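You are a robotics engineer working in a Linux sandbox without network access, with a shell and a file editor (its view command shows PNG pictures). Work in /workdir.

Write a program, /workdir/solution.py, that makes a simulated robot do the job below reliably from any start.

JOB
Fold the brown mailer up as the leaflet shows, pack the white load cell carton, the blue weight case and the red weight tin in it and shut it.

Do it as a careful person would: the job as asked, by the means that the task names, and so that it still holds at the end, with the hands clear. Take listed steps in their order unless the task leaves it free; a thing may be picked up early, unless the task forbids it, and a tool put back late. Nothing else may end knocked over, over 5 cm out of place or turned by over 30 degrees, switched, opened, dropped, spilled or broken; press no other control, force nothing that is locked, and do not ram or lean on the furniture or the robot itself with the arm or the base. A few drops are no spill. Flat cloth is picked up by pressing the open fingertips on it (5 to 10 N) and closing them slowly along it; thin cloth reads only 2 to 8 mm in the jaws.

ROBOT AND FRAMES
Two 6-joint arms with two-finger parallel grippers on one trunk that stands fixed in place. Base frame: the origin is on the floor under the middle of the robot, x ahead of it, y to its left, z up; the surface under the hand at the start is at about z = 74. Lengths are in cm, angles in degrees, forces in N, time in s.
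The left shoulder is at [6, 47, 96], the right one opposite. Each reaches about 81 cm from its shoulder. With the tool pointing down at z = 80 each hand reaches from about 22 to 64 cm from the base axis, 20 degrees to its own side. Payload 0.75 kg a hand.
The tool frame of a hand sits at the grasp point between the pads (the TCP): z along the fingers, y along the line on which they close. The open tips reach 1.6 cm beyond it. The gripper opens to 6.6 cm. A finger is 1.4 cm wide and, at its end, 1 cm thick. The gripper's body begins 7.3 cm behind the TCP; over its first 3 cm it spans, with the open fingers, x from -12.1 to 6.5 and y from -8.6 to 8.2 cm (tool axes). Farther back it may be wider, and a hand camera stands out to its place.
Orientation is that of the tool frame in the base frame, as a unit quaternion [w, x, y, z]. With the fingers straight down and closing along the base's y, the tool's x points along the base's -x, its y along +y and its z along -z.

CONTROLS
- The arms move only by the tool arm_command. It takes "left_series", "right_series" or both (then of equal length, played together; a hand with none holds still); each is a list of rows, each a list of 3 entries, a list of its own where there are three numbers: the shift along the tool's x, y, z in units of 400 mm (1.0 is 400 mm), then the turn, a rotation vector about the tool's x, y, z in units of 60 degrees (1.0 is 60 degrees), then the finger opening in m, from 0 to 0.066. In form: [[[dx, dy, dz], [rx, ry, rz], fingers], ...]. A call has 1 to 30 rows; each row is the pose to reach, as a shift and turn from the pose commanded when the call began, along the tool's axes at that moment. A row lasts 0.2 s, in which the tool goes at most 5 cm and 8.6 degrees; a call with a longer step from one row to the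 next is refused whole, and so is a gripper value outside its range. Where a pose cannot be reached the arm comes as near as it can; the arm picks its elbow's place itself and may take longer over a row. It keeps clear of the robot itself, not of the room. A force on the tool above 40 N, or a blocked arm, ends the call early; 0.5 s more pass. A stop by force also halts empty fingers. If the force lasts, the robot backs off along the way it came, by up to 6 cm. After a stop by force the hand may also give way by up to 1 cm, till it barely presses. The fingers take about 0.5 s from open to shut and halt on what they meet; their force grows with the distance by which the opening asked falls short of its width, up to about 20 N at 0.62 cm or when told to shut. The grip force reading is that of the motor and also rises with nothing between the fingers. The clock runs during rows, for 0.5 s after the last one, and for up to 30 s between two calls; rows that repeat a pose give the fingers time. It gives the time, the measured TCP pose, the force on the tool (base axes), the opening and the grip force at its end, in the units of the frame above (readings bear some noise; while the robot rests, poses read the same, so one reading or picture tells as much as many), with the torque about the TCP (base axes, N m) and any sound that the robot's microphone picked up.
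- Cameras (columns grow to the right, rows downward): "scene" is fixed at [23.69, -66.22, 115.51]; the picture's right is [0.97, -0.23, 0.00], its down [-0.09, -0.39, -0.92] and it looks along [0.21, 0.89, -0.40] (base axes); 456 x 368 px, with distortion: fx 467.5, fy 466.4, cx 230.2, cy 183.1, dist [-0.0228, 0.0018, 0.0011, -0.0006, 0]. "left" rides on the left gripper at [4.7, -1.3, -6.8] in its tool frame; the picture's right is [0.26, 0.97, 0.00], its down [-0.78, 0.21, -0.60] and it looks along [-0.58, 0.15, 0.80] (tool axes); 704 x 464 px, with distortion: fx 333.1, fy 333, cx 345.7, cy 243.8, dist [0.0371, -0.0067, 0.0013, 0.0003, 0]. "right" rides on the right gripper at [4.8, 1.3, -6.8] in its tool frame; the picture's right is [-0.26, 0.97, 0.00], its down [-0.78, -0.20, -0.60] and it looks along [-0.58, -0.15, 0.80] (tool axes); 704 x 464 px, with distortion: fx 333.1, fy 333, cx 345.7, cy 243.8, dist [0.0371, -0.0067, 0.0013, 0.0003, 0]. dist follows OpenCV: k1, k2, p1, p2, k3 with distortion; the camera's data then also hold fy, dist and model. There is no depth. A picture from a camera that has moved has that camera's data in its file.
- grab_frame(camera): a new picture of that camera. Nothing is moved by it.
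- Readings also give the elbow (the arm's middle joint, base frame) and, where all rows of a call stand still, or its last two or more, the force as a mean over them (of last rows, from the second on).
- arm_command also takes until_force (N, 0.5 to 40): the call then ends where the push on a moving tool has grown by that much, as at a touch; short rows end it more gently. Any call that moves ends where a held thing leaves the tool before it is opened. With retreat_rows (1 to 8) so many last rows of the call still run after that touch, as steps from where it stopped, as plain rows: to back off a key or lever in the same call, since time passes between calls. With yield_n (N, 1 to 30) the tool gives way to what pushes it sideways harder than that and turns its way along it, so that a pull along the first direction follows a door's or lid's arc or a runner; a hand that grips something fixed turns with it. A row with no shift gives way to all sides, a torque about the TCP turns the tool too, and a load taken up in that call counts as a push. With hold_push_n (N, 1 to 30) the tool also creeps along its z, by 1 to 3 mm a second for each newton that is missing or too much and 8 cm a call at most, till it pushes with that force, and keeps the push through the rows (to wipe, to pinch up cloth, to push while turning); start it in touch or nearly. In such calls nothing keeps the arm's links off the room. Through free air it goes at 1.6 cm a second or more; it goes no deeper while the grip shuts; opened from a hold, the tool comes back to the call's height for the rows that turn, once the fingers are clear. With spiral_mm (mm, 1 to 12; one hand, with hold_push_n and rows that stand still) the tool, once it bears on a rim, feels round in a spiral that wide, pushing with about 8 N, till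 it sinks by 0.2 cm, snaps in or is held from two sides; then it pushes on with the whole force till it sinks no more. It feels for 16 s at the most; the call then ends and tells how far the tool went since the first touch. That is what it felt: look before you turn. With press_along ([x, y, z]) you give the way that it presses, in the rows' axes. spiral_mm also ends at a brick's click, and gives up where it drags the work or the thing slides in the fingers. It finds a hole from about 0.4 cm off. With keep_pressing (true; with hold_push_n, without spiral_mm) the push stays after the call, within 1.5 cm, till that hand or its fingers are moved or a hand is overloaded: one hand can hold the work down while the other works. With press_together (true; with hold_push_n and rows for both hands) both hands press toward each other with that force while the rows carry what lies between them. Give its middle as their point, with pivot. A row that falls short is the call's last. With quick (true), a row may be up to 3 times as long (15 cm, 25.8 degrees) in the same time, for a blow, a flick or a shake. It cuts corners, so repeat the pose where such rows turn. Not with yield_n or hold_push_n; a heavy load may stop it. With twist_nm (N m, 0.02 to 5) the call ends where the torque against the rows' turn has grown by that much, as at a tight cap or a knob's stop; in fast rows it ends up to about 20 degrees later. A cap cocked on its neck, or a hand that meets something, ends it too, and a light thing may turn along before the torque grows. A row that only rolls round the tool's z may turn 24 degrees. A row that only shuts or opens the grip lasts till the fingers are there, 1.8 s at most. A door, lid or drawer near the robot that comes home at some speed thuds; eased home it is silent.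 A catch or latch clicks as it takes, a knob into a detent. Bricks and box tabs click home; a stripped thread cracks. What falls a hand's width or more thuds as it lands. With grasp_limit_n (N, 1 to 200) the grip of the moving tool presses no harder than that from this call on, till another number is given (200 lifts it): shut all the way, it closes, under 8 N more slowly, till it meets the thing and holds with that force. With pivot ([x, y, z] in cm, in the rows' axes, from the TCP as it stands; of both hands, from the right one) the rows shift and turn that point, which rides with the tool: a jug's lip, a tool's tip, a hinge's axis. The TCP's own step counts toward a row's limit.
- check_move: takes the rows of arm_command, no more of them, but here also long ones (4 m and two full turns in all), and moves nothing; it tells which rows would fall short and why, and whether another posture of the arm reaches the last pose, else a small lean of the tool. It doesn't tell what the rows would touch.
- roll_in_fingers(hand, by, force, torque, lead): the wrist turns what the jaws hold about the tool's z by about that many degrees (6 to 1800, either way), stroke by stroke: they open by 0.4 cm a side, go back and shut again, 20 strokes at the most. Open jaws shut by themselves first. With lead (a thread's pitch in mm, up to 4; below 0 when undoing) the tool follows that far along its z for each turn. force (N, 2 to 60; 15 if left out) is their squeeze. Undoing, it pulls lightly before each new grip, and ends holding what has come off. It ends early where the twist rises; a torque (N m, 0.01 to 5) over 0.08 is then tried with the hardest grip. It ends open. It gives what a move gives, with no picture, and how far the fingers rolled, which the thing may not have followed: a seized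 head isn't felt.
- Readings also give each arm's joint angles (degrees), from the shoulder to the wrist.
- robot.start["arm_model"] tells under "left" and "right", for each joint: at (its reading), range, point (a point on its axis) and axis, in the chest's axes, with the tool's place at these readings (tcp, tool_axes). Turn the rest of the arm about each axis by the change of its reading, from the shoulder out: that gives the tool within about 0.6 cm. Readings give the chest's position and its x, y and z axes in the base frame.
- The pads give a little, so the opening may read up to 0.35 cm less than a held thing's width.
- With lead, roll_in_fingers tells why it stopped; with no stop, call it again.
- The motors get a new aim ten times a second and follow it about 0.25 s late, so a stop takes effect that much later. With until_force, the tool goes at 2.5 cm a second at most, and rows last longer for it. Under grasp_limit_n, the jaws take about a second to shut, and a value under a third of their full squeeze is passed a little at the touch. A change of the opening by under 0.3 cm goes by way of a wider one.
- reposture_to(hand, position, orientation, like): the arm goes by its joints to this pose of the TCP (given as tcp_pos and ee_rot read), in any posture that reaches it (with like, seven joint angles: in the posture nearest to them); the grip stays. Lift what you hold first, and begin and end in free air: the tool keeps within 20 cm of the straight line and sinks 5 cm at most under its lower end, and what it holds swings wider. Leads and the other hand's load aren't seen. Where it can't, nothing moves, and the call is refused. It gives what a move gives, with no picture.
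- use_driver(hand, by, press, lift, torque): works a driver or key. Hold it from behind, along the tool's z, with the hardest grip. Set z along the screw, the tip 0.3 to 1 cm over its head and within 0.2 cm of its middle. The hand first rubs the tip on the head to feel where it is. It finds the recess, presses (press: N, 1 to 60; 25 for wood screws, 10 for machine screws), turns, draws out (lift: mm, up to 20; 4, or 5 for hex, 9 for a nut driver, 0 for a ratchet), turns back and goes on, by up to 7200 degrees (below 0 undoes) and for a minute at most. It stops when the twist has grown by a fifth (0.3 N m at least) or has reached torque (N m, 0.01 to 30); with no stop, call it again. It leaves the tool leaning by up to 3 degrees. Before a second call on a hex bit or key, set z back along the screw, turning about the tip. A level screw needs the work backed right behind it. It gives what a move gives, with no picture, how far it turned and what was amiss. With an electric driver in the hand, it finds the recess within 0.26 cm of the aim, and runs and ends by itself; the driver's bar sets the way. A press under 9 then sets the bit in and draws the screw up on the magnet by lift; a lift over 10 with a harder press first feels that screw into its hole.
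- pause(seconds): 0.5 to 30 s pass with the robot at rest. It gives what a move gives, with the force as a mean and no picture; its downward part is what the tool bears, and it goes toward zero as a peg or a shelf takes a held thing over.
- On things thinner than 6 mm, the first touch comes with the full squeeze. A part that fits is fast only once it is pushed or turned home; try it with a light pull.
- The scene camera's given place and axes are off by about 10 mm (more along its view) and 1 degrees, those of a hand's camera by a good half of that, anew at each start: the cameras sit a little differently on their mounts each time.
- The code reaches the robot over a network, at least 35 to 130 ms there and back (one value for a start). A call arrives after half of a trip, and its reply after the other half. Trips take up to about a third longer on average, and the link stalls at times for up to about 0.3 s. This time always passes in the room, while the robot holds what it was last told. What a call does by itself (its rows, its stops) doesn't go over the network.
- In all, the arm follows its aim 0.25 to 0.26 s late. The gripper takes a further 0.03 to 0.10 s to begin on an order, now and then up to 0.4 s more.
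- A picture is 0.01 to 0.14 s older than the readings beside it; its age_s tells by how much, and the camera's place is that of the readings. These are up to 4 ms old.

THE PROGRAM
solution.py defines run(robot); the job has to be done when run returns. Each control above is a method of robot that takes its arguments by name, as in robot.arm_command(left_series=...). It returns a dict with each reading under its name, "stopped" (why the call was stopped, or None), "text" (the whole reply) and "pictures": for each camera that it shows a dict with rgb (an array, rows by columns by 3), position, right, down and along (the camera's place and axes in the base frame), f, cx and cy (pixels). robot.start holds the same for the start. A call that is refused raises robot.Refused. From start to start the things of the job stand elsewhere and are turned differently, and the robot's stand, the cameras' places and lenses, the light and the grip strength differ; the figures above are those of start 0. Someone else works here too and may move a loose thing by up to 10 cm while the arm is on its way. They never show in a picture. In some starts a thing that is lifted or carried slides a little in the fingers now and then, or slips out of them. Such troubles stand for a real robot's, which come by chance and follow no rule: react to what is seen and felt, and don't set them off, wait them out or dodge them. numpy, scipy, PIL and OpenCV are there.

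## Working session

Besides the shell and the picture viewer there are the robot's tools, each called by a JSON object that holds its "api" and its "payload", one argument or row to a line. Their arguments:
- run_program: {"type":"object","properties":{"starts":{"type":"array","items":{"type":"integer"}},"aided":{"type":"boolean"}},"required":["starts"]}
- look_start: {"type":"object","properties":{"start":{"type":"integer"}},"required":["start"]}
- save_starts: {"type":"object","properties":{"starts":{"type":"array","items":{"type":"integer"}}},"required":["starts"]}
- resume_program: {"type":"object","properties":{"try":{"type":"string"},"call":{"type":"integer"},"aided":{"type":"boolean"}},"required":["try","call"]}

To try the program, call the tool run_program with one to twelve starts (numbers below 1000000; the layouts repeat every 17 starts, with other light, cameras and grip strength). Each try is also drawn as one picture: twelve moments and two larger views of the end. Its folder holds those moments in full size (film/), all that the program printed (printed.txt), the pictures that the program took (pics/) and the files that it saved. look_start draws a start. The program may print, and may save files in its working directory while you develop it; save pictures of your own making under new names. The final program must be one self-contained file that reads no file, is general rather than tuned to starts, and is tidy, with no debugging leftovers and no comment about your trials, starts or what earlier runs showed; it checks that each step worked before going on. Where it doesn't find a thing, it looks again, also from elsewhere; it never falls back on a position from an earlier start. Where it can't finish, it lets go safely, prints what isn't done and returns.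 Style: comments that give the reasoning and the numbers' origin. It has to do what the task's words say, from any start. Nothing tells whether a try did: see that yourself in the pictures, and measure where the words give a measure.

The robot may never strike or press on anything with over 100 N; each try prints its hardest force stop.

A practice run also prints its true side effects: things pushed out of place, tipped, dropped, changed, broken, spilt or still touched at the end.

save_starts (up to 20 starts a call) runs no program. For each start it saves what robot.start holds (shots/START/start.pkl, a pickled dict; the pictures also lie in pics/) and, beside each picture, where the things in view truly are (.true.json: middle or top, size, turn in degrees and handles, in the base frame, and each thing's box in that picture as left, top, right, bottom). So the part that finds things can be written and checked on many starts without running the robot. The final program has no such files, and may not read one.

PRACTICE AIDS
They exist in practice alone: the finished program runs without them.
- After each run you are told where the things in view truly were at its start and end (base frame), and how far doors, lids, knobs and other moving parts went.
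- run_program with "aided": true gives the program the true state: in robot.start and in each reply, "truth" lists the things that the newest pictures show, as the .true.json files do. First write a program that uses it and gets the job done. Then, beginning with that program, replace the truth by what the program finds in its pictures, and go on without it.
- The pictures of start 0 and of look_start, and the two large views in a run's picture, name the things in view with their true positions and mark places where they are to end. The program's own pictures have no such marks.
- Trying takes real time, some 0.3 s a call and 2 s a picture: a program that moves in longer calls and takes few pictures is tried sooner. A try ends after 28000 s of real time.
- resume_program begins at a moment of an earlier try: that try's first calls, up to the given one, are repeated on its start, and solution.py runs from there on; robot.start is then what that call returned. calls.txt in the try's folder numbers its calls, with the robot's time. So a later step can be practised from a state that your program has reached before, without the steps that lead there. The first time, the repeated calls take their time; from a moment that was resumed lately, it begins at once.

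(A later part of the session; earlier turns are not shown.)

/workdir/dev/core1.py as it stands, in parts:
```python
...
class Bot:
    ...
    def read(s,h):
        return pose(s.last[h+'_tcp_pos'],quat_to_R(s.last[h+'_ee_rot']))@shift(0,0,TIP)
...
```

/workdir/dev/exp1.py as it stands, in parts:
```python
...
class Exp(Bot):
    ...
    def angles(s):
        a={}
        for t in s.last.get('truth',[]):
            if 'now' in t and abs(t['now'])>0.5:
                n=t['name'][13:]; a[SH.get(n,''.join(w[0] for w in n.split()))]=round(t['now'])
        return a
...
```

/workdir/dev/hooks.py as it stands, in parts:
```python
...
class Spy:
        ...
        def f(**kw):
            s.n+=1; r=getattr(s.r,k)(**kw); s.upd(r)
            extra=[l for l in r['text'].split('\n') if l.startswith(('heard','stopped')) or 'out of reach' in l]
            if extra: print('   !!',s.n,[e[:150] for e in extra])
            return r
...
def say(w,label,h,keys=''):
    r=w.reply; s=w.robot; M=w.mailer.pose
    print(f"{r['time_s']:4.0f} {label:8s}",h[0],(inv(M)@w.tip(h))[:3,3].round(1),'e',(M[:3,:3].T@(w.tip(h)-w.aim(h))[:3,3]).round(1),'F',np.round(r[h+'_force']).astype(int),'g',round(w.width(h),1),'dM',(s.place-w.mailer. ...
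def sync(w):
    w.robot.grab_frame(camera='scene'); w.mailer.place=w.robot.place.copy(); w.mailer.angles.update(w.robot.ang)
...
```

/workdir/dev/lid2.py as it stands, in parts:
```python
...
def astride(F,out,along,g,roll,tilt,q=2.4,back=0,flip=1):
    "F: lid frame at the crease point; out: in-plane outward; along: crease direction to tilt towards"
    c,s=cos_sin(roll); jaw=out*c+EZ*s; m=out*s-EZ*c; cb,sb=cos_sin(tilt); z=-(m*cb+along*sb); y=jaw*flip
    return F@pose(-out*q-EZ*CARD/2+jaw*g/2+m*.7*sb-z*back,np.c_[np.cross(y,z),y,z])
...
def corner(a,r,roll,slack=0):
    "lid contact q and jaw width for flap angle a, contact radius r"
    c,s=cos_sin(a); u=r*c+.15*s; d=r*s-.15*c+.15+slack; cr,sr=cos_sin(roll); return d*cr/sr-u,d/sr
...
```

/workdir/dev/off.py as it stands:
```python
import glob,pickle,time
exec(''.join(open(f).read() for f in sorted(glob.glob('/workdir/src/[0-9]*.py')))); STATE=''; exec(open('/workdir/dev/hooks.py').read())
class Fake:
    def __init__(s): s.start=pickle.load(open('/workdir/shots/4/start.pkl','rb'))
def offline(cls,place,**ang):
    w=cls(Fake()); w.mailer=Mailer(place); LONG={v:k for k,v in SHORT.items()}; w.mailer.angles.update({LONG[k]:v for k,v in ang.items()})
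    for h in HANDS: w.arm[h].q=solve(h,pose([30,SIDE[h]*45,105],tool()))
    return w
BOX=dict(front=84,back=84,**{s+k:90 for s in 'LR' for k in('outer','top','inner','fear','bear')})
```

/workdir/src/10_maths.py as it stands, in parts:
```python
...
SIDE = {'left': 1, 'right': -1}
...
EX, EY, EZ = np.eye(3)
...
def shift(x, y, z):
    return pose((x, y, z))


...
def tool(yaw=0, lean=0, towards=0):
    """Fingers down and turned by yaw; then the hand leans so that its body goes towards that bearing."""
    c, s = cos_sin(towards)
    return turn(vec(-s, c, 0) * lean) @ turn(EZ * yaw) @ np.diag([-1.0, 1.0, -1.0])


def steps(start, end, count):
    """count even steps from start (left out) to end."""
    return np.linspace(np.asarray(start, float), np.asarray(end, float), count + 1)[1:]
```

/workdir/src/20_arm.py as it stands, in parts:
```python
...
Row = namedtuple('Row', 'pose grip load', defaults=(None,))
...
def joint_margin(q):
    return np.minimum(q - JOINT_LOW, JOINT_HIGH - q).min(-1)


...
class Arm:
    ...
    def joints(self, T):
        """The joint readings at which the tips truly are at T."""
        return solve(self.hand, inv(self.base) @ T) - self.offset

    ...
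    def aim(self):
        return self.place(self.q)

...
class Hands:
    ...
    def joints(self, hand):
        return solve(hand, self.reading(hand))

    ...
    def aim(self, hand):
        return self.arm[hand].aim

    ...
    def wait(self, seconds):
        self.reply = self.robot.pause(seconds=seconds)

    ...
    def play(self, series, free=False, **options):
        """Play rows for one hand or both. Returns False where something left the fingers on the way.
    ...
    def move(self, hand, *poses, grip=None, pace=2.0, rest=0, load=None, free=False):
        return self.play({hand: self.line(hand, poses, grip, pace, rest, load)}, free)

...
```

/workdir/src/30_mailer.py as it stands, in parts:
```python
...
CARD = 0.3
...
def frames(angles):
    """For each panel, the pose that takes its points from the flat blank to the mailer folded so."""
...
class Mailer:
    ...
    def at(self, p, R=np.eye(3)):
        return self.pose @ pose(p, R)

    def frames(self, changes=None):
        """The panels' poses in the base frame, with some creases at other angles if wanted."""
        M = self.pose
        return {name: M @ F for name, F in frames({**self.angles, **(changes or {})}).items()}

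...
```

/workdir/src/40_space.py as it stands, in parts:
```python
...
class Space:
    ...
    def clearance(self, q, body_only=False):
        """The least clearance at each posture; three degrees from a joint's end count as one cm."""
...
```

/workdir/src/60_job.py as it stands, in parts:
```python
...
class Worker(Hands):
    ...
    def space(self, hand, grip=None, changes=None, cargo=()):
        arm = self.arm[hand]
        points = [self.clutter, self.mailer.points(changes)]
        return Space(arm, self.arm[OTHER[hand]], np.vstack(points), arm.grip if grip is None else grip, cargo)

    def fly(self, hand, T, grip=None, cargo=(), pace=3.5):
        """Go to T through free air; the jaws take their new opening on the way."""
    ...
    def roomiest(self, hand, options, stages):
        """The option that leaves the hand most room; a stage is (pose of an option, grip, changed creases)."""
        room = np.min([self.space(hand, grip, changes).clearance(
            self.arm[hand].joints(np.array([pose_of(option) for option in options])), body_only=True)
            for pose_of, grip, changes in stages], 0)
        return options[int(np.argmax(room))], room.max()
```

```bash
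cd /workdir; cat dev/steps.py; cat dev/exp2.py
```

```text
def swing(b,h,Tof,H,axis,Pof,angles,width,g=None,K=None,set0=0,fmax=14,every=3,extra=None,press=0):
    "Tof(a): tip pose, Pof(a): contact point, both in M; hinge point H, axis"
    g=b.grip[h] if g is None else g; Rm=b.M0[:3,:3]; more=0; a0=angles[0]
    def row(a):
        T=b.M0@Tof(a); P=Pof(a); t=np.cross(axis,P-H); r=np.linalg.norm(t); t=Rm@t/r; P=apply(b.M0,P)
        el=np.clip(a-set0,0,10.5+0.445*(a-10.5)); f=np.clip(0.025*width*el/r+more,-2,fmax); F=t*f+(Rm@extra(a) if extra else 0)
        return T,g,np.r_[F,np.cross(P-T[:3,3],F)],P,t,r,f
    for i,a1 in enumerate(angles[1:]):
        n=max(2,int(abs(a1-a0)/4+.99),int(gap(Tof(a0),Tof(a1))[0]/0.8+.99))
        b.both(h,[row(a)[:3] for a in np.linspace(a0,a1,n+1)[1:]]); a0=a1
        T,_,_,P,t,r,f=row(a1); lag=(P-apply(b.tip(h)@inv(T),P))@t; more+=1.5*lag
        if K and (i%every==every-1 or i==len(angles)-2): b.say(f'{a1:.0f} f{f:.1f} lag{lag:.1f}',h,K)

Z=V(0,0,1)
def cs(a): return math.cos(math.radians(a)),math.sin(math.radians(a))
def catch(b,h,T0,n,pre,K):
    "bring the fingertip against the edge at table level; n outward (world)"
    out=lambda u,z: shift(*(n*u+Z*z))@T0; dep=lambda: (T0[:3,3]-b.tip(h)[:3,3])@n
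    b.move(h,out(0.7,4),g=0); b.move(h,out(0.7,0.7),hold=1)
    b.move(h,out(0.7,0),step=0.3,hold=1,learn=False,F=V(0,0,-2)); z0=b.tip(h)[2,3]-T0[2,3]; d0=dep(); log=[d0]
    for f in (pre,pre+1.5,pre+3,pre+4.5):
        b.move(h,out(-0.1,z0),step=0.4,hold=2,learn=False,F=-f*n-2*Z); d=dep(); log.append(d)
        if d>0.1 or (d>-0.3 and d-d0<0.08): break
        d0=d
    print('   catch z0 %.2f z %.2f'%(z0,b.tip(h)[2,3]-T0[2,3]),np.round(log,2))
    b.play({h:[(out(-0.1,z0+0.12*s),0,-(f+(pre-f)*s)*n-2*(1-s)*Z) for s in np.linspace(0,1,10)]},learn=False); b.say('caught',h,K)
def flap(b,h,hinge,az,r,width,yaw,K,to=150,pre=3.0,leans=([15,60,150],[0,25,35]),thick=0.9):
    n=V(*cs(az),0); H=V(*hinge,CARD/2); axis=np.cross(n,Z); Rm=b.M0[:3,:3]
    def geo(a):
        c,s=cs(a); u=n*c+Z*s; m=n*s-Z*c; l=np.interp(a,*leans); d=np.interp(a,[0,30,45,65,85],[0,.1,.3,.9,1.3]); c,s=cs(l); w=n*s+Z*c; o=n*c-Z*s
        P=H+m*CARD/2+u*(r if a+l<90 else r-d); C=P-w*d if a+l<90 else P
        return pose(C+o*thick,tool(yaw,l,az)),P,u
    catch(b,h,b.M0@geo(0)[0],Rm@n,pre,K)
    swing(b,h,lambda a:geo(a)[0],H,axis,lambda a:geo(a)[1],[1.5]+list(range(10,to,10))+[to,to],width,K=K,every=2,extra=lambda a:-geo(a)[2]*np.interp(a,[45,70],[pre,0]))
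    return geo

def ear(b,h,name,R,K,to=148,rho=3.7,z=1.6):
    wall='front' if name[1]=='f' else 'back'; F=frames({wall:b.ang[wall]})[wall]; _,H,axis,_=PANELS[name]; sx=-1 if wall=='front' else 1; sy=1 if name[0]=='L' else -1
    H=apply(F,H+V(sx*(5.65+z),0,0)); axis=F[:3,:3]@axis; u0=V(0,sy,0); low=min((R@V(x,y,0))[2] for x in(-.7,.7) for y in(-.9,.9))
    P=lambda a: H+rot(axis*math.radians(a))@u0*rho
    def T(a):
        m=-np.cross(axis,P(a)-H)/rho; t=max(-(R@V(x*w,y*v,-d))@m for d,w,v in((0,.7,.9),(2,1.3,1)) for x in(-1,1) for y in(-1,1))
        return pose(P(a)+m*(t+CARD/2),R)
    a0=b.ang.get(name,0); A=b.M0@T(a0-15); b.fly(h,shift(0,5*sy,3)@A,g=0,z=84,via=(0,22*sy)); b.move(h,A,step=1.5)
    swing(b,h,T,H,axis,P,[a0-15]+list(range(15,to,20))+[to,to],5.3,K=K,every=3)
    b.wait(20); b.say('held',h,K); b.both(h,[(b.M0@T(a),0,None) for a in range(to-6,75,-6)]); b.move(h,shift(0,2*sy,8)@b.aim[h],step=1.5); b.say('free',h,K)

GW=pose([18,9.6,.15],rz(-10)@tool(0,90,90))
def back_wall(b):
    h='left'; K='lid back'
    A=np.array([(0,0,48),(20,0,35),(40,0,20),(60,0,10),(100,-5,0),(115,-17,0),(130,-40,0),(155,-88,0)])
    ang=lambda a:dict(back=a,lid=np.interp(a,A[:,0],A[:,1]),Lwing=np.interp(a,A[:,0],A[:,2]))
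    Tof=lambda a: frames(ang(a))['Lwing']@GW; Pof=lambda a: spot(ang(a),'back',11.42,5)
    swing(b,h,Tof,V(5.65,0,.15),V(0,-1,0),Pof,list(range(0,151,10))+[155,155],17,K=K,every=4)
    b.wait(20); b.say('held',h,K); L=frames(dict(back=86,lid=-48,Lwing=8))['Lwing']@GW
    b.move(h,*[b.M0@frames(dict(back=155-69*s,lid=-88+40*s,Lwing=8*s))['Lwing']@GW for s in(.25,.5,.75,1)],step=0.7); b.up('right',5)
    b.move(h,pose([42.3,8,74],np.eye(3))@L,step=0.7,hold=1)
    b.move(h,b.aim[h],g=3,hold=3); b.move(h,b.aim[h]@shift(0,0,-6),step=1); b.shot('scene'); b.sync(); print(b.M0[:2,3]); b.say('free',h,K)
def front_wall(b):
    h='left'; K='front'
    b.hold('right',(2,-10),tool(68,33,-78),f=16); b.sync()
    b.fly(h,b.W(h,(-13,-3,8),tool(-90)),via=(-8,18),z=86,g=0)
    geo=flap(b,h,(-5.65,-6),180,5.7,17,-90,K,to=148)
    b.wait(20); b.say('held',h,K)
    b.both(h,[(b.M0@geo(a)[0],0,None) for a in range(140,70,-5)]); b.move(h,shift(-1,0,6)@b.aim[h]); b.shot('scene'); b.sync(); b.say('free',h,K)
def ears(b,n):
    h,o=('left','right') if n=='L' else ('right','left'); s=SIDE[h]
    b.up(h,5); b.fly(h,b.W(h,(-6,s*20,12),tool(-170*s,30,90*s)),z=86)
    b.up(o,6); b.hold(o,(-.8,-4.5) if s>0 else (-.5,3),tool(170,18,-95) if s>0 else tool(-150,22,92),f=16); b.sync()
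    ear(b,h,n+'fear',tool(-185,30,80) if s>0 else tool(170,30,-78),n+'fear front'); b.sync()
    ear(b,h,n+'bear',tool(-170,38,115) if s>0 else tool(140,33,-115),n+'bear back'); b.sync()

def moment(a): return 25*min(1,a/12)*(1+a/300)
def side(b,n,lean0=0,yaw=0,X=0,start=0,end=270):
    h='left' if n=='L' else 'right'; s=SIDE[h]; az=90*s; Rm=b.M0[:3,:3]; K=' '.join(n+k for k in('outer','top','inner')); k=0.3
    TT=[0,50,141,270]
    def geo(t):
        a1=np.interp(t,TT,[0,0,91,91]); a2=(t-a1)*np.interp(t,[200,270],[.53,.5]); a3=t-a1-a2
        e=lambda a:V(0,s*cs(a)[0],cs(a)[1]); O=V(X,8.82*s,.15); H=O+5.83*e(a1)+.65*e(a1+a2); u=e(t); m=e(t-90)
        l=np.interp(t,[8,35,70,120,170,250,270],[0,40,40,20,lean0,lean0,0]); R=tool(yaw,l,az); w=e(90-l); o=e(-l)
        d=np.interp(t,[0,20,30,50,215,270],[0,.1,.3,2.8,2.8,1.0]); edge=t+l<90
        P=H+m*.15+u*(5.48 if edge else 5.48-d); C=P-w*d if edge else P
        C=C+o*np.interp(t+l,[160,200],[.9,0])
        g=np.interp(t,[105,165],[0,5.0])
        if t>165: g=np.clip((8.97+np.interp(t,[180,215],[.6,0])-s*C[1]),0,5.0)
        r=(P-H)@u; N=k*moment(a3)/r; arm=P-O; cr=lambda F:s*(arm[1]*F[2]-arm[2]*F[1])
        fr=np.clip((k*moment(a1)*1.2-cr(-m*N))/max(cr(u),1),0,N)*(60<t<200)
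        F=-m*N+u*fr-u*np.interp(t,[35,55],[3,0]) if t<215 else -Z*N*abs(m[2])
        return b.M0@pose(C+o*g/2,R),g,Rm@F,apply(b.M0,P),(a1,a2,a3)
    if not start: b.fly(h,shift(0,s*1,5)@geo(0)[0],z=86,g=0); catch(b,h,geo(0)[0],Rm@V(0,s,0),3,K)
    more=np.zeros(3); t0=start or 1.5
    for i,t1 in enumerate(list(range(start+10,end+1,10))):
        rows=[]
        for t in np.linspace(t0,t1,6 if t1<55 else 4)[1:]:
            T,g,F,P,a=geo(t); F=F+more; rows.append((T,g,np.r_[F,np.cross(P-T[:3,3],F)]))
        b.both(h,rows); t0=t1; err=(T-b.tip(h))[:3,3]; more=np.clip(more+1.0*err*V(1,t1>55,0),-3,3)
        if t1 in(30,50,70,100,140,180,220,250): b.shot('scene') if i==2 else 0; b.say(f'{t1} {np.round(a).astype(int)} {more[1]:.1f}',h,K)
    return T

def latch(b,n,lean0=0):
    h='left' if n=='L' else 'right'; s=SIDE[h]; K=' '.join(n+k for k in('outer','top','inner')); R=tool(0,0,0)
    for g,z in ((2.0,1.3),(1.5,1.0),(1.0,.9),(.7,.9),(1.1,.9),(2.4,1.2)):
        T=b.M0@pose([0,s*(8.97-g/2 if 1<g<2.2 else 8.5),z],R)
        for _ in range(2):
            if b.both(h,[(T,g,V(0,0,-3))]*4): break
        b.say(f'{g} {b.last[h+"_gripper_force"]}',h,K)
    b.up(h,7); R=tool(0,lean0,90*s)
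    b.go(h,(0,8.4*s,8),R,g=0,hold=2); b.go(h,(0,8.4*s,6.6),R,step=.5,hold=1)
    for f in (10,18): b.go(h,(0,8.4*s,6.1),R,F=V(0,0,-f),hold=4,learn=False); b.say(f'{f}',h,K)
    b.up(h,3)
def pinch(b,h,f=8):
    s=SIDE[h]; R=tool(0,0,0); b.go(h,(0,8.5*s,8.5),R,g=3,hold=1); b.go(h,(0,8.5*s,2.5),R,step=1.2,hold=1); b.go(h,(0,8.5*s,2.5),R,g=0,hold=3)
    b.held=(h,b.aim[h],f,b.tip(h)[:3,3]); b.say('pinch',h,'')

ITEMS={'W':('white load cell carton',8.8,3.4),'B':('blue weight case',5.6,4.4),'R':('red weight tin',4.4,4.4)}
def grip_pose(p,yaw,lean,tilt=0,z=0.25):
    R=rz(yaw)@rx(tilt)@tool(0,lean,180); low=min((R@V(x,y,0))[2] for x in(-.7,.7) for y in(-.9,.9))
    return pose(V(*p[:2],74+.85)+R[:,2]*(0.85-z+low)/-R[2,2],R)
def pick(b,h,k,across_long=False):
    name,L,Wd=ITEMS[k]; t=b.things[name]; p=V(*t['centre']); best=None
    for yaw in (range(-180,180,15) if k=='R' else [t['yaw']+(90 if across_long else 0)+d for d in(0,180)]):
        for lean in (15,22,30,38):
            T=grip_pose(p,yaw,lean); m=min(margin(h,T),margin(h,shift(0,0,8)@T),12)-lean/5-abs(chain(h,T)[0][5])/100
            if best is None or m>best[0]: best=(m,T,yaw,lean)
    m,T,yaw,lean=best; print('pick',k,round(m),yaw,lean)
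    b.fly(h,shift(0,0,5)@T,g=6.6,z=84); b.move(h,shift(0,0,2.2)@T,hold=1); b.move(h,T,step=1,hold=1); b.move(h,T,g=0,hold=3); b.say('grip',h,'')
    b.up(h,3); return lean
def put(b,h,k,p,yaw,lean,w,floor=0,z=83):
    T=shift(0,0,floor)@grip_pose(p,yaw,lean); b.fly(h,shift(0,0,7.5 if floor else 3)@T,z=z); b.move(h,b.aim[h],hold=1)
    b.move(h,shift(0,0,.6)@T,step=1.2,hold=1); b.move(h,T,step=.3,hold=1,learn=False); b.say('down',h,'')
    b.move(h,T,g=w+.6,hold=3,learn=False); b.up(h,8 if floor else 4)
def drag(b,h,p,yaw=0):
    G=inv(b.M0)@b.aim[h]; b.move(h,pose([*p,74],rz(yaw))@G,step=1,hold=1); b.move(h,b.aim[h],g=2.5,hold=2); b.up(h,8); b.shot('scene'); b.sync(); print('box',b.M0[:2,3],b.things['brown mailer']['yaw']+90)

def crease(b,h,name,G,keys,K):
    "pinch panel at G (flat frame), carry it through keyframes (dicts of angles), let go"
    A=dict(b.ang); Tof=lambda k: b.M0@frames({**A,**k})[name]@G
    T=Tof({}); b.fly(h,T@shift(0,0,-4),g=3.5,z=96); b.move(h,T@shift(0,0,-1),step=1.2); b.move(h,T,hold=1); b.say('at',h,K)
    b.move(h,T,g=0,hold=3); b.say('pinched',h,K); k0={q:A[q] for q in keys[0]}
    for k in keys:
        b.move(h,*[Tof({q:k0[q]+(k[q]-k0[q])*s for q in k}) for s in np.linspace(0,1,12)[1:]],step=1,hold=1); k0=k; b.say(str(list(k.values())),h,K)
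        if k.get('tuck',0)>150 or (k.get('Lwing',0)+k.get('Rwing',0))>115: b.wait(25)
    b.move(h,b.aim[h],g=3,hold=3); b.move(h,b.aim[h]@shift(0,0,-6),step=1.2); b.shot('scene'); b.say('free',h,K); b.sync()
def support(R,m,g=0): return max(-(R@V(x*w,y*(v+g/2),-d))@m for d,w,v in((0,.7,.9),(2,1.3,1)) for x in(-1,1) for y in(-1,1))
def wings_in(b,end=68,lean=40,sd=2.3):
    K='back lid Lwing Rwing tuck'; A=dict(b.ang); l0=A['lid']
    def row(h,a,l,x,F=0):
        s=SIDE[h]; n='L' if s>0 else 'R'; Fr=frames({**A,'lid':l,n+'wing':a})[n+'wing']; R=tool(0,lean,90*s); m=-Fr[:3,2]
        return b.M0@pose(apply(Fr,V(x,s*(7.7+sd),0))+m*support(R,m),R),0,-F*b.M0[:3,:3]@m
    for h in HANDS:
        T=row(h,30,l0,20.2)[0]; b.fly(h,shift(1,2*SIDE[h],3)@T,g=0,z=96); b.move(h,T)
    def run(k0,k1,n):
        b.play({h:[row(h,*(V(*k0)+(V(*k1)-V(*k0))*s)) for s in np.linspace(0,1,n+1)[1:]] for h in HANDS},learn=False); b.say(str(k1[:2]),'left',K); print('      ',b.at('right')[:3,3].round(1))
    ks=[(30,l0,20.2,0),(70,l0,20.2,2),(97,l0,19.9,3),(97,10,19.4,3),(97,25,19.2,3),(97,40,19.2,3),(97,55,19.2,3),(95,end,19.2,3)]
    for k0,k1 in zip(ks,ks[1:]): run(k0,k1,6)
    b.shot('scene')
    b.play({h:b.path(h,[shift(0,3*SIDE[h],.5)@b.aim[h],shift(0,9*SIDE[h],6)@b.aim[h]],step=1) for h in HANDS}); b.shot('scene'); b.say('free','left',K); b.sync()

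def tuck_in(b,h='right',r=3.1,a1=104,yaw=90):
    K='front back lid Lwing Rwing tuck'; A=dict(b.ang); l0=A['lid']; a0=A['tuck']; y=SIDE[h]*2
    def row(l,a,more=0):
        Fr=frames({**A,'lid':l,'tuck':a}); P=apply(Fr['lid'],V(22.35-r,y,0)); Q=apply(Fr['tuck'],V(22.35+r,y,0))
        c=unit(Q-P); z=np.cross(c,V(0,1,0)); z*=-np.sign(z[2]); c=c*np.sign(yaw)
        return b.M0@pose((P+Q)/2-z*more,np.c_[np.cross(c,z),c,z]),min(6.6,np.linalg.norm(Q-P)+more),None
    T=row(l0,a0,4)[0]; print(chain(h,T)[0]); b.fly(h,T,g=6.6,z=96); b.move(h,row(l0,a0,1)[0],step=1,hold=1)
    def run(k0,k1,n):
        b.play({h:[row(*(V(*k0)+(V(*k1)-V(*k0))*s)) for s in np.linspace(0,1,n+1)[1:]]}); b.say(str(k1[:2]),h,K)
    l1=max(l0+4,60)
    ks=[(l0,a0,1),(l1,a0,0),(l1,75,0),(l1,a1,0),(68,a1,0),(74,a1,0),(80,a1-3,0)]
    for k0,k1 in zip(ks,ks[1:]): run(k0,k1,8)
    b.shot('scene'); b.move(h,b.aim[h],g=b.grip[h]+1.2,hold=3); b.up(h,4); b.say('free',h,K); b.sync()
    R=b.M0[:3,:3].T@b.aim[h][:3,:3]; b.move(h,b.aim[h],g=0,hold=2); R=tool(yaw,10,180)
    b.go(h,(-2.5,0,11),R)
    for z,f in((8,2),(7,3),(6.3,4),(6.2,8)): b.go(h,(-2.8,0,z),R,F=V(0,0,-f),step=.4,hold=2,learn=False); b.say(f'press{f}',h,K)
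    b.wait(20); b.up(h,6); b.shot('scene'); b.say('free',h,K); b.wait(30); b.say('later',h,K)
def straddle(P,Q,e,out,beta,ysign):
    "jaws on P and Q across a crease along e; out: roughly the outward bisector; beta: tilt toward e"
    c=unit(Q-P); c=c*np.sign(c@ysign); m=unit(np.cross(c,e)); m=m*np.sign(m@out); cb,sb=cs(beta); z=-(m*cb+e*sb)
    return pose((P+Q)/2+m*.7*abs(sb),np.c_[np.cross(c,z),c,z]),np.linalg.norm(Q-P)
def wing_grip(A,h,a,l,x=19,sd=2.5):
    s=SIDE[h]; n='L' if s>0 else 'R'; Fr=frames({**A,'lid':l,n+'wing':a}); L=Fr['lid']
    return straddle(apply(Fr[n+'wing'],V(x,s*(7.7+sd),0)),apply(L,V(x,s*(7.7-sd),0)),L[:3,0],-L[:3,2],np.interp(l,[0,65],[65,15]),V(0,1,0))
def tuck_grip(A,l,a,y=-3,r=3.0,beta=25):
    Fr=frames({**A,'lid':l,'tuck':a}); L=Fr['lid']
    return straddle(apply(L,V(22.35-r,y,0)),apply(Fr['tuck'],V(22.35+r,y,0)),V(0,-1,0),-L[:3,2],beta,V(-1,0,0))
def shut(b):
    K='front back lid Lwing Rwing tuck'; A=dict(b.ang); l0=A['lid']
    def row(T,g,back=0): return b.M0@T@shift(0,0,-back),min(6.6,g+back),None
    def run(fs,k0,k1,n):
        b.play({h:[f(*(V(*k0)+(V(*k1)-V(*k0))*s)) for s in np.linspace(0,1,n+1)[1:]] for h,f in fs.items()}); b.say(str(k1[:2]),list(fs)[0],K)
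    def wing(h,d,l):
        T,g=wing_grip(A,h,98,l); return row(shift(*(V(0,SIDE[h]*d,0)-frames({**A,'lid':l})['lid'][:3,2]*d/4))@T,g)
    fs={h:(lambda d,l,h=h:wing(h,d,l)) for h in HANDS}
    for h in HANDS: b.fly(h,fs[h](5,l0+4)[0],g=3.5,z=96)
    ks=[(5,l0+4),(2,l0+4),(0,l0+4),(0,20),(0,42),(0,63)]
    for k0,k1 in zip(ks,ks[1:]): run(fs,k0,k1,7)
    h='right'; b.move(h,b.aim[h],g=b.grip[h]+1,hold=2); b.move(h,b.aim[h]@shift(0,0,-5),step=1); b.shot('scene'); b.sync(); b.say('one hand',h,K); b.ckpt('half'); tuck2(b)
def tuck2(b):
    K='front back lid Lwing Rwing tuck'; A=dict(b.ang); h='right'; l0=A['lid']; a0=A['tuck']
    def row(T,g,back=0): return b.M0@T@shift(0,0,-back),min(6.6,g+back),None
    def run(fs,k0,k1,n):
        b.play({h:[f(*(V(*k0)+(V(*k1)-V(*k0))*s)) for s in np.linspace(0,1,n+1)[1:]] for h,f in fs.items()}); b.say(str(k1[:2]),list(fs)[0],K)
    fs={h:lambda l,a,back=0:row(*tuck_grip(A,l,a),back)}
    b.fly(h,fs[h](l0,a0,5)[0],g=6.6,z=90,via=(0,-14))
    ks=[(l0,a0,5),(l0,a0,.5),(l0+2,75,0),(l0+2,104,0)]
    for k0,k1 in zip(ks,ks[1:]): run(fs,k0,k1,7)
    o='left'; b.move(o,b.aim[o],g=b.grip[o]+1,hold=2); b.move(o,b.aim[o]@shift(0,0,-6),step=1); b.shot('scene')
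    ks=[(l0+2,104,0),(72,104,0),(80,100,0)]
    for k0,k1 in zip(ks,ks[1:]): run(fs,k0,k1,7)
    R=tool(0,30,90); b.fly(o,b.W(o,(-1.5,4.5,11),R),g=0,z=84); b.go(o,(-1.5,4.5,8.4),R,step=.5,hold=1); b.say('finger',o,K)
    b.move(h,b.aim[h],g=b.grip[h]+1.2,hold=3); b.move(h,b.aim[h]@shift(0,0,-8),step=1); b.shot('scene')
    for z,f in((7.5,2),(6.8,3),(6.5,4),(6.4,9)): b.go(o,(-2,4.5,z),R,F=V(0,0,-f),step=.4,hold=2,learn=False); b.say(f'press{f}',o,K)
    b.ckpt('pressed'); b.up(o,6); b.shot('scene'); b.say('free',o,K); b.wait(30); b.say('later',o,K)

def pack(b,k,p,yaw,w):
    h='right'; lean=pick(b,h,k); T=shift(0,0,.3)@b.M0@shift(0,0,-74)@grip_pose(p,yaw,15); A=b.aim[h]; B=shift(0,-18-p[1],2.5)@T
    b.move(h,*wrist_way(h,A,B,10)); b.move(h,shift(0,0,5.2)@B,shift(0,0,7.7)@T,hold=1); b.move(h,shift(0,0,.6)@T,step=1.2,hold=1); b.move(h,T,step=.3,hold=1,learn=False); b.say('down',h,'')
    b.move(h,T,g=w+.6,hold=3,learn=False); b.up(h,8); b.move(h,shift(0,0,5.2)@B); b.shot('scene'); b.sync()
def shut2(b):
    K='front back lid Lwing Rwing tuck'; A=dict(b.ang); l0=A['lid']
    def run(fs,k0,k1,n):
        b.play({h:[f(*(V(*k0)+(V(*k1)-V(*k0))*s)) for s in np.linspace(0,1,n+1)[1:]] for h,f in fs.items()}); b.say(str(k1[:2]),list(fs)[0],K)
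    def wing(h,d,l):
        T,g=wing_grip(A,h,98,l); return b.M0@shift(*(V(0,SIDE[h]*d,0)-frames({**A,'lid':l})['lid'][:3,2]*d/6))@T,g,None
    fs={h:(lambda d,l,h=h:wing(h,d,l)) for h in HANDS}
    for h in HANDS: b.fly(h,fs[h](4,l0)[0],g=3.5,z=96)
    ks=[(4,l0),(1.5,l0),(0,l0+2),(0,22),(0,42),(0,63)]
    for k0,k1 in zip(ks,ks[1:]): run(fs,k0,k1,7)
    h,o='right','left'; b.move(h,b.aim[h],g=b.grip[h]+1,hold=2); b.move(h,b.aim[h]@shift(0,0,-5),step=1); b.shot('scene'); b.sync(); b.say('one hand',h,K); b.ckpt('half')
    R=tool(0,30,-90); P=lambda l,d=0: apply(frames({**A,'lid':l})['lid'],V(19.5,-3,-d))+Z*.6
    b.move(h,b.W(h,P(63,3),R),g=0); b.move(h,b.W(h,P(66),R),step=.4,hold=1); b.say('finger',h,K)
    b.move(o,b.aim[o],g=b.grip[o]+1,hold=2); b.move(o,b.aim[o]@shift(0,0,-6),step=1); b.shot('scene')
    for l,f in((72,1),(80,2),(88,3),(94,4),(96,9)): b.go(h,P(l),R,F=V(0,0,-f),step=.3,hold=2,learn=False); b.say(f'press{l}',h,K)
    b.ckpt('pressed'); b.up(h,6); b.shot('scene'); b.say('free',h,K); b.wait(30); b.say('later',h,K)
def jway(h,*Ts):
    out=[]
    for A,B in zip(Ts,Ts[1:]):
        qa,qb=chain(h,A)[0],chain(h,B)[0]; out+=[forward(h,qa+(qb-qa)*s) for s in np.linspace(0,1,12)[1:]]
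    return out
def fly(b,h,B,via=None,z=90,g=None):
    A=b.aim[h]; s=SIDE[h]; out=lambda T,y,zz: shift(0,s*max(0,y-s*(T[1,3]-b.M0[1,3])),max(0,zz-T[2,3]))@T
    A1=out(A,19,86); B1=out(B,19,86)
    b.move(h,shift(0,0,A1[2,3]-A[2,3])@A,A1,*jway(h,A1,B1),B,g=g)
Exp.fly=fly
import pickle,base64
np.set_printoptions(suppress=True,linewidth=170,precision=2)
CAL={'left':([0.48,-0.1,-0.64-0.25,-1.23,2.44,-0.71],[-0.21,0.14,-0.29,0.53,-0.11,-0.08-0.2]),'right':([0.54,0.63,-0.71-0.12,-1.22,-1.33,1.99],[0.46,-0.11,-0.46,-0.54,0.17,0.27])}
NAMES={'front wall':'front','back wall':'back','lid':'lid','tuck flap':'tuck'}
for _n,_s in(('L','left'),('R','right')):
    NAMES.update({_s+' '+a:_n+b for a,b in(('front ear','fear'),('back ear','bear'),('outer wall','outer'),('wall top','top'),('inner wall','inner'),('lid wing','wing'))})
def nat(lean,towards,spin=0): return tool(towards+180+spin,lean,towards)
class Count:
    def __init__(s,r,n): s.r=r; s.n=n; s.start=r.start
    def __getattr__(s,k):
        def f(**kw): s.n+=1; return getattr(s.r,k)(**kw)
        return f
class Exp(Bot):
    def __init__(s,robot):
        st=pickle.loads(base64.b64decode(STATE)) if STATE else {}
        super().__init__(Count(robot,st.pop('n',0))); s.M=np.eye(4); s.tilt=0; s.ang={}; s.things={}; s.log=[]; s.held=None
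        for h in HANDS:
            dq,bb=CAL[h]; s.arm[h].off=V(*dq); s.arm[h].base=shift(35,0,74)@twist(np.r_[np.radians(bb[:3]),bb[3:]])@shift(-35,0,-74); s.aim[h]=s.tip(h)
        for h,d in st.pop('arms',{}).items(): s.arm[h].__dict__.update(d)
        s.upd(robot.start); s.M0=s.M.copy(); s.__dict__.update(st)
    def ckpt(s,name):
        s.upd(s.last)
        pickle.dump(dict(n=s.r.n,cmd=s.cmd,aim=s.aim,grip=s.grip,M0=s.M0,ang=s.ang,things=s.things,held=s.held,arms={h:s.arm[h].__dict__ for h in HANDS}),open(f'ck_{name}.pkl','wb')); print('CKPT',name,s.r.n)
    def upd(s,r):
        for t in r.get('truth') or []:
            s.things[t['name']]=t
            if t['name']=='brown mailer': s.M=pose([*t['centre'][:2],74],rz(t['yaw']+90)); s.tilt=t['tilt']
            elif 'now' in t and t['name'][13:] in NAMES: s.ang[NAMES[t['name'][13:]]]=t['now']
        s.seen={NAMES.get(t['name'][13:]) for t in r.get('truth') or []}
    def sync(s): s.upd(s.last); s.M0=s.M.copy()
    def at(s,h): return inv(s.M0)@s.tip(h)
    def say(s,label,h,keys=None):
        r=s.last; s.upd(r); D=inv(s.M0)@s.M
        print(f"{r['time_s']:4.0f} {label:7s}",h[0],s.at(h)[:3,3].round(1),'e',(s.M0[:3,:3].T@(s.tip(h)-s.aim[h])[:3,3]).round(1),'F',np.round(r[h+'_force']).astype(int),'g',round(r[h+'_gripper_width'],1),'M',D[:2,3].round(1),round(math.degrees(math.atan2(D[1,0],D[0,0]))),s.tilt,' '.join(f"{k}{'=' if k in s.seen else '~'}{v:.0f}" for k,v in s.ang.items() if (abs(v)>1 if keys is None else k in keys.split())))
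    def shot(s,c):
        r=s.r.grab_frame(camera=c); s.log.append((c,r['pictures'][c],{k:v for k,v in s.last.items() if k!='pictures'},r.get('truth')))
        s.last['truth']=r.get('truth'); s.upd(r)
    def wait(s,t):
        while t>0: s.last=s.r.pause(seconds=min(30,t)); t-=30
    def W(s,h,p,R):
        T=s.M0@pose(p,R); X=s.arm[h].motor(T)
        if margin(h,X)<0: print('   margin',h,p,chain(h,X)[0],chain(h,X)[3])
        return T
    def go(s,h,p,R,**kw): return s.move(h,s.W(h,p,R),**kw)
    def via(s,h,pts,**kw): return s.move(h,*[s.W(h,p,R) for p,R in pts],**kw)
    def settle(s,h,tol=0.12):
        for _ in range(3):
            if gap(s.tip(h),s.aim[h])[0]<tol: break
            s.move(h,s.aim[h],hold=1)
    def hold(s,h,p,R,f=12,g=0,z=0.3,via=None):
        low=min((R@V(x,y,0))[2] for x in(-.7,.7) for y in(-.9-g/2,.9+g/2))
        s.fly(h,s.W(h,[*p,z-low+5],R),g=g,z=84,via=via); s.go(h,[*p,z-low+0.8],R,hold=1)
        s.go(h,[*p,z-low],R,step=0.3,hold=2,F=V(0,0,-f),learn=False); s.say('hold',h,''); s.held=(h,s.aim[h],f,s.tip(h)[:3,3])
    def fly(s,h,B,via=None,z=90,g=None):
        "rise, turn by the joints (over via, in M), come down to B"
        A=s.aim[h]; A=shift(0,0,max(0,z-A[2,3]))@A; B1=shift(0,0,max(0,z-B[2,3]))@B; W=wrist_way(h,A,B1,12)
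        if via is not None:
            m=apply(s.M0,V(*via,0))[:2]-(A[:2,3]+B1[:2,3])/2; W=[shift(*(m*math.sin(math.pi*(i+1)/12)),0)@T for i,T in enumerate(W)]
        s.move(h,A,*W,B,g=g)
    def both(s,h,rows):
        ser={h:rows}
        if s.held:
            o,T,f,p=s.held; ser[o]=[(T,s.grip[o],V(0,0,-f)-(0 if F is None else F[:3]*V(1,1,0))) for _,_,F in rows]
        ok=s.play(ser,learn=False)
        if s.held:
            q=s.tip(o)[:3,3]; s.M0=shift(*((q-p)*V(1,1,0)))@s.M0; s.held=(o,T,f,q)
        return ok
    def up(s,h,d=6,**kw):
        if s.held and s.held[0]==h: s.held=None
        s.move(h,shift(0,0,d)@s.aim[h],step=1.5,**kw)
    def save(s): pickle.dump(s.log,open('log.pkl','wb'))
```

```bash
cd /workdir; ls runs/053*; cat > dev/lid3.py <<'EOF'
def ridge(w,h,lean=28,f=10):
    s=SIDE[h]; opts=[]
    for yaw in(90,-90):
        R=tool(yaw,lean,90*s); opts.append(w.mailer.at((0,s*9.0,6.2),R))
    T,room=w.roomiest(h,opts,[(lambda T:T,5,None)]); print('ridge room',room,w.arm[h].joints(T))
    return T
def tuck_plan(w,h,y=-1.5):
    l0=w.mailer.angles['lid']
    def row(l,q,g,roll,slack,F,Fz,opt):
        Fr=w.mailer.frames({'lid':l})['lid']@shift(22.35,y,CARD/2-slack)
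        return Row(astride(Fr,EX,-EY,g,roll,opt[0],q,flip=opt[1]),g,-F*Fr[:3,0]-Fz*EZ)
    r=3.0; ro=55; P=lambda a,l,sl,F:(l,*corner(a,r,ro,sl),ro,sl,F,0); l1=max(l0,48); q,g=corner(108,r,ro); q0,g0=corner(60,r,ro,.6)
    ks=[(l0,q0-2.5,g0,ro,.6,0,0),P(60,l0,.6,0),P(80,l1,.4,2.5),P(100,l1,.2,2.5),P(112,l1+2,0,2.5),P(110,62,0,2.5),P(108,74,0,2.5),(78,q,4.3,25,0,0,1),(86,q,4.3,-5,0,0,2),(94,q,4.3,-8,0,0,6)]
    dense=[k for a,b in zip(ks,ks[1:]) for k in steps(a,b,3)]
    m={(t,f):[w.space(h,4,{'lid':k[0]}).clearance(w.arm[h].joints(row(*k,(t,f)).pose),True)[0] for k in dense] for t in(0,10,20,30,40) for f in(1,-1)}
    print({k:round(min(v),1) for k,v in m.items()})
    opt=max(m,key=lambda f:min(min(m[f]),2)-f[0]/100); return row,ks,opt
def tuck3(w):
    h,o='right','left'; K2=K+' front'
    T=ridge(w,o); w.fly(o,shift(0,1,3)@T,5); w.move(o,shift(0,0,.6)@T,pace=1,free=True); w.move(o,T,pace=.3,load=-10*EZ,rest=2); say(w,'ridge',o,K2)
    row,ks,opt=tuck_plan(w,h); print(opt)
    r_=row(*ks[0],opt); w.fly(h,r_.pose,r_.grip)
    for a,b in zip(ks,ks[1:]): w.play({h:[row(*k,opt) for k in steps(a,b,8)]}); say(w,str(np.round(b[:2],1)),h,K2)
    w.wait(20); w.move(h,shift(0,0,6)@w.aim(h),pace=.5); say(w,'free',h,K2); w.move(o,shift(0,2,4)@w.aim(o)); w.wait(30); sync(w); say(w,'later',h,K2)
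EOF
cat > /tmp/o.py <<'EOF'
exec(open('/workdir/dev/off.py').read()); exec(open('/workdir/dev/lidtest.py').read()); exec(open('/workdir/dev/lid2.py').read()); exec(open('/workdir/dev/lid3.py').read())
for place in((34,0,3),(36,0,0),(38,0,0),(36,-3,0),(36,3,0)):
    w=offline(Worker,place,**BOX,lid=46,Lwing=87,Rwing=87,tuck=71); T=ridge(w,'left'); w.arm['left'].q=w.arm['left'].joints(T); w.arm['left'].grip=5
    print(place,tuck_plan(w,'right')[2])
EOF
python /tmp/o.py
```

```text
calls.txt
ck_wings.pkl
film
film.png
pics
printed.txt
solution.py
ridge room 3.1269423592891807 [-45.94  24.6  111.26 -40.51  28.34  74.51]
{(0, 1): np.float64(-6.5), (0, -1): np.float64(-3.5), (10, 1): np.float64(-6.6), (10, -1): np.float64(-1.9), (20, 1): np.float64(-3.9), (20, -1): np.float64(-0.0), (30, 1): np.float64(-1.2), (30, -1): np.float64(-1.0), (40, 1): np.float64(-1.4), (40, -1): np.float64(-0.8)}
(34, 0, 3) (20, -1)
ridge room 3.1269423592891896 [-42.9   27.46 105.92 -39.16  33.    77.87]
{(0, 1): np.float64(-6.5), (0, -1): np.float64(-3.5), (10, 1): np.float64(-6.6), (10, -1): np.float64(-1.9), (20, 1): np.float64(-3.9), (20, -1): np.float64(-0.1), (30, 1): np.float64(-1.2), (30, -1): np.float64(-0.5), (40, 1): np.float64(-1.3), (40, -1): np.float64(-1.3)}
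(36, 0, 0) (20, -1)
ridge room 3.1269423592891923 [-41.06  29.51 102.04 -37.81  35.27  77.74]
{(0, 1): np.float64(-6.5), (0, -1): np.float64(-3.5), (10, 1): np.float64(-6.6), (10, -1): np.float64(-1.9), (20, 1): np.float64(-3.9), (20, -1): np.float64(-1.5), (30, 1): np.float64(-1.2), (30, -1): np.float64(-0.6), (40, 1): np.float64(-1.1), (40, -1): np.float64(-1.1)}
(38, 0, 0) (30, -1)
ridge room 3.126942359289193 [-45.82  30.38 100.41 -36.1   33.73  71.87]
{(0, 1): np.float64(-6.5), (0, -1): np.float64(-3.5), (10, 1): np.float64(-6.6), (10, -1): np.float64(-1.9), (20, 1): np.float64(-3.9), (20, -1): np.float64(-0.0), (30, 1): np.float64(-1.6), (30, -1): np.float64(-1.6), (40, 1): np.float64(-1.0), (40, -1): np.float64(-1.0)}
(36, -3, 0) (20, -1)
ridge room 3.1269423592892074 [-39.66  24.79 110.9  -41.93  32.74  83.87]
{(0, 1): np.float64(-6.5), (0, -1): np.float64(-3.5), (10, 1): np.float64(-6.6), (10, -1): np.float64(-1.9), (20, 1): np.float64(-3.9), (20, -1): np.float64(-1.1), (30, 1): np.float64(-1.2), (30, -1): np.float64(0.7), (40, 1): np.float64(-2.3), (40, -1): np.float64(-2.3)}
(36, 3, 0) (30, -1)
```

```bash
cd /workdir; cat > /tmp/o.py <<'EOF'
exec(open('/workdir/dev/off.py').read()); exec(open('/workdir/dev/lidtest.py').read()); exec(open('/workdir/dev/lid2.py').read()); exec(open('/workdir/dev/lid3.py').read())
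import io,contextlib
for place in((34,0,3),(36,0,0)):
  for lean in(28,40):
   for y in(-1.5,-3.5):
    w=offline(Worker,place,**BOX,lid=46,Lwing=87,Rwing=87,tuck=71)
    with contextlib.redirect_stdout(io.StringIO()):
        T=ridge(w,'left',lean); w.arm['left'].q=w.arm['left'].joints(T); w.arm['left'].grip=5
        row,ks,opt=tuck_plan(w,'right',y)
    print(place,lean,y,w.arm['left'].q.round(0))
    for opt in((10,-1),(20,-1),(30,-1),(20,1),(30,1)):
        qs=np.array([w.arm['right'].joints(row(*k,opt).pose) for k in ks])
        print('   ',opt,np.round([w.space('right',4,{'lid':k[0]}).clearance(q,True)[0] for k,q in zip(ks,qs)],1),'jm',joint_margin(qs).round(0),qs[6].round(0))
EOF
python /tmp/o.py
```

```text
(34, 0, 3) 28 -1.5 [-46.  25. 111. -41.  28.  75.]
    (10, -1) [ 0.6 -1.1 -1.5 -1.9 -1.8  0.5  1.1  0.1 -1.2 -0.3] jm [28. 30. 29. 29. 28. 11.  5. 26. 29. 31.] [  71.   30.   99.  -47.   37. -170.]
    (20, -1) [ 2.2  0.7  0.3 -0.  -0.   1.8  1.   1.3  0.2  0.9] jm [36. 37. 34. 33. 30. 16. 12. 25. 34. 35.] [  69.   26.  108.  -59.   22. -160.]
    (30, -1) [3.5 2.4 2.1 1.8 1.8 0.9 0.3 2.9 1.9 2.5] jm [28. 27. 23. 22. 19.  3.  1. 15. 37. 32.] [  65.   25.  115.  -99.   11. -121.]
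    (20, 1) [ 2.7  1.   0.1 -0.7 -1.   0.7  1.  -1.2 -3.9 -3.8] jm [39. 37. 34. 33. 30. 17. 12. 25. 34. 35.] [ 69.  26. 108. -59.  22.  20.]
    (30, 1) [ 3.5  3.   2.2  1.5  1.2  0.9  0.3  0.9 -1.1 -1.2] jm [28. 27. 23. 22. 19.  3.  1. 15. 37. 32.] [ 65.  25. 115. -99.  11.  59.]
(34, 0, 3) 28 -3.5 [-46.  25. 111. -41.  28.  75.]
    (10, -1) [ 2.   0.6  0.3 -0.   0.1  1.9  1.1  1.6  0.5  1.3] jm [29. 31. 30. 31. 29. 11.  7. 28. 32. 33.] [  70.   27.  104.  -49.   34. -168.]
    (20, -1) [3.7 2.4 2.2 1.9 1.9 3.4 1.  3.  2.  2.6] jm [38. 36. 32. 31. 28. 15. 11. 24. 36. 37.] [  67.   24.  112.  -63.   21. -156.]
    (30, -1) [5.4 4.3 4.  3.7 3.7 0.4 0.2 4.6 3.8 4.3] jm [27. 26. 22. 21. 18.  1.  0. 14. 39. 32.] [  64.   22.  119. -112.   10. -110.]
    (20, 1) [ 4.1  2.1  1.3  0.6  0.3  1.8  1.   0.2 -1.9 -1.9] jm [38. 36. 32. 31. 28. 15. 11. 24. 36. 37.] [ 67.  24. 112. -63.  21.  24.]
    (30, 1) [5.5 4.3 3.6 3.  2.8 0.4 0.2 2.5 0.9 0.8] jm [27. 26. 22. 21. 18.  1.  0. 14. 39. 32.] [  64.   22.  119. -112.   10.   70.]
(34, 0, 3) 40 -1.5 [-42.  25. 118. -78.  28. 114.]
    (10, -1) [3.  1.7 1.5 1.2 1.3 2.9 1.1 2.7 1.8 2.4] jm [28. 30. 29. 29. 28. 11.  5. 26. 29. 31.] [  71.   30.   99.  -47.   37. -170.]
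    (20, -1) [4.8 3.6 3.4 3.1 3.1 4.5 1.  4.2 3.3 3.8] jm [36. 37. 34. 33. 30. 16. 12. 25. 34. 35.] [  69.   26.  108.  -59.   22. -160.]
    (30, -1) [6.5 5.5 5.2 4.4 4.  0.9 0.3 4.9 5.1 5.5] jm [28. 27. 23. 22. 19.  3.  1. 15. 37. 32.] [  65.   25.  115.  -99.   11. -121.]
    (20, 1) [ 4.7  2.9  2.1  1.5  1.3  2.7  1.   1.2 -0.6 -0.6] jm [39. 37. 34. 33. 30. 17. 12. 25. 34. 35.] [ 69.  26. 108. -59.  22.  20.]
    (30, 1) [6.8 4.3 3.4 2.6 2.3 0.9 0.3 3.4 2.2 2.1] jm [28. 27. 23. 22. 19.  3.  1. 15. 37. 32.] [ 65.  25. 115. -99.  11.  59.]
(34, 0, 3) 40 -3.5 [-42.  25. 118. -78.  28. 114.]
    (10, -1) [4.7 3.6 3.4 3.2 3.2 3.7 1.1 4.4 3.6 4.2] jm [29. 31. 30. 31. 29. 11.  7. 28. 32. 33.] [  70.   27.  104.  -49.   34. -168.]
    (20, -1) [6.5 5.5 5.3 5.1 4.8 4.9 1.  5.8 5.2 5.7] jm [38. 36. 32. 31. 28. 15. 11. 24. 36. 37.] [  67.   24.  112.  -63.   21. -156.]
    (30, -1) [7.6 6.6 5.6 4.7 4.3 0.4 0.2 4.6 6.4 6. ] jm [27. 26. 22. 21. 18.  1.  0. 14. 39. 32.] [  64.   22.  119. -112.   10. -110.]
    (20, 1) [6.  4.3 3.7 3.1 2.9 4.  1.  2.8 1.4 1.4] jm [38. 36. 32. 31. 28. 15. 11. 24. 36. 37.] [ 67.  24. 112. -63.  21.  24.]
    (30, 1) [7.6 5.4 4.6 4.  3.7 0.4 0.2 4.6 4.1 4.1] jm [27. 26. 22. 21. 18.  1.  0. 14. 39. 32.] [  64.   22.  119. -112.   10.   70.]
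(36, 0, 0) 28 -1.5 [-43.  27. 106. -39.  33.  78.]
    (10, -1) [ 0.6 -1.1 -1.5 -1.9 -1.8  0.5  1.4  0.1 -1.2 -0.3] jm [26. 28. 27. 28. 26. 10.  4. 25. 27. 29.] [  69.   32.   96.  -45.   38. -171.]
    (20, -1) [ 2.2  0.7  0.3 -0.  -0.   1.8  2.2  1.3  0.2  0.9] jm [34. 36. 35. 34. 31. 15. 14. 26. 32. 33.] [  67.   28.  105.  -56.   24. -161.]
    (30, -1) [3.5 2.4 2.1 1.8 1.8 1.3 0.6 2.9 1.9 2.5] jm [28. 27. 23. 23. 20.  4.  2. 15. 35. 32.] [  64.   26.  112.  -91.   12. -129.]
    (20, 1) [ 2.7  1.   0.1 -0.7 -1.   0.7  2.2 -1.2 -3.9 -3.8] jm [40. 38. 35. 34. 31. 18. 14. 26. 32. 33.] [ 67.  28. 105. -56.  24.  19.]
    (30, 1) [ 3.5  3.   2.2  1.5  1.2  1.3  0.6  0.9 -1.1 -1.2] jm [28. 27. 23. 23. 20.  4.  2. 15. 35. 32.] [ 64.  26. 112. -91.  12.  51.]
(36, 0, 0) 28 -3.5 [-43.  27. 106. -39.  33.  78.]
    (10, -1) [ 2.   0.6  0.3 -0.   0.1  1.9  2.1  1.6  0.5  1.3] jm [28. 30. 28. 29. 27. 10.  6. 26. 30. 32.] [  68.   29.  101.  -47.   36. -169.]
    (20, -1) [3.7 2.4 2.2 1.9 1.9 3.4 2.2 3.  2.  2.6] jm [36. 37. 33. 32. 29. 16. 12. 24. 35. 36.] [  66.   26.  109.  -60.   22. -158.]
    (30, -1) [5.4 4.3 4.  3.7 3.7 0.7 0.4 4.7 3.8 4.3] jm [28. 26. 22. 22. 19.  2.  1. 14. 38. 31.] [  63.   24.  116. -102.   11. -118.]
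    (20, 1) [ 4.1  2.1  1.3  0.6  0.3  1.8  2.2  0.2 -1.9 -1.9] jm [38. 37. 33. 32. 29. 16. 12. 24. 35. 36.] [ 66.  26. 109. -60.  22.  22.]
    (30, 1) [5.5 4.3 3.6 3.  2.8 0.7 0.4 2.5 0.9 0.8] jm [28. 26. 22. 22. 19.  2.  1. 14. 38. 31.] [  63.   24.  116. -102.   11.   62.]
(36, 0, 0) 40 -1.5 [-39.  28. 112. -70.  32. 110.]
    (10, -1) [3.  1.7 1.5 1.2 1.3 2.9 1.4 2.7 1.8 2.4] jm [26. 28. 27. 28. 26. 10.  4. 25. 27. 29.] [  69.   32.   96.  -45.   38. -171.]
    (20, -1) [4.8 3.6 3.4 3.1 3.1 4.5 2.2 4.2 3.3 3.8] jm [34. 36. 35. 34. 31. 15. 14. 26. 32. 33.] [  67.   28.  105.  -56.   24. -161.]
    (30, -1) [6.5 5.5 5.2 4.4 4.  1.3 0.6 5.  5.1 5.5] jm [28. 27. 23. 23. 20.  4.  2. 15. 35. 32.] [  64.   26.  112.  -91.   12. -129.]
    (20, 1) [ 4.7  2.9  2.1  1.5  1.3  2.7  2.2  1.2 -0.6 -0.6] jm [40. 38. 35. 34. 31. 18. 14. 26. 32. 33.] [ 67.  28. 105. -56.  24.  19.]
    (30, 1) [6.8 4.3 3.4 2.6 2.3 1.3 0.6 3.4 2.2 2.1] jm [28. 27. 23. 23. 20.  4.  2. 15. 35. 32.] [ 64.  26. 112. -91.  12.  51.]
(36, 0, 0) 40 -3.5 [-39.  28. 112. -70.  32. 110.]
    (10, -1) [4.7 3.6 3.4 3.2 3.2 3.3 2.1 4.4 3.6 4.2] jm [28. 30. 28. 29. 27. 10.  6. 26. 30. 32.] [  68.   29.  101.  -47.   36. -169.]
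    (20, -1) [6.5 5.5 5.3 5.1 4.8 4.9 2.2 6.  5.2 5.7] jm [36. 37. 33. 32. 29. 16. 12. 24. 35. 36.] [  66.   26.  109.  -60.   22. -158.]
    (30, -1) [7.6 6.6 5.6 4.7 4.3 0.7 0.4 4.7 6.4 6. ] jm [28. 26. 22. 22. 19.  2.  1. 14. 38. 31.] [  63.   24.  116. -102.   11. -118.]
    (20, 1) [6.  4.3 3.7 3.1 2.9 4.  2.2 2.8 1.4 1.4] jm [38. 37. 33. 32. 29. 16. 12. 24. 35. 36.] [ 66.  26. 109. -60.  22.  22.]
    (30, 1) [7.6 5.4 4.6 4.  3.7 0.7 0.4 4.6 4.1 4.1] jm [28. 26. 22. 22. 19.  2.  1. 14. 38. 31.] [  63.   24.  116. -102.   11.   62.]
```

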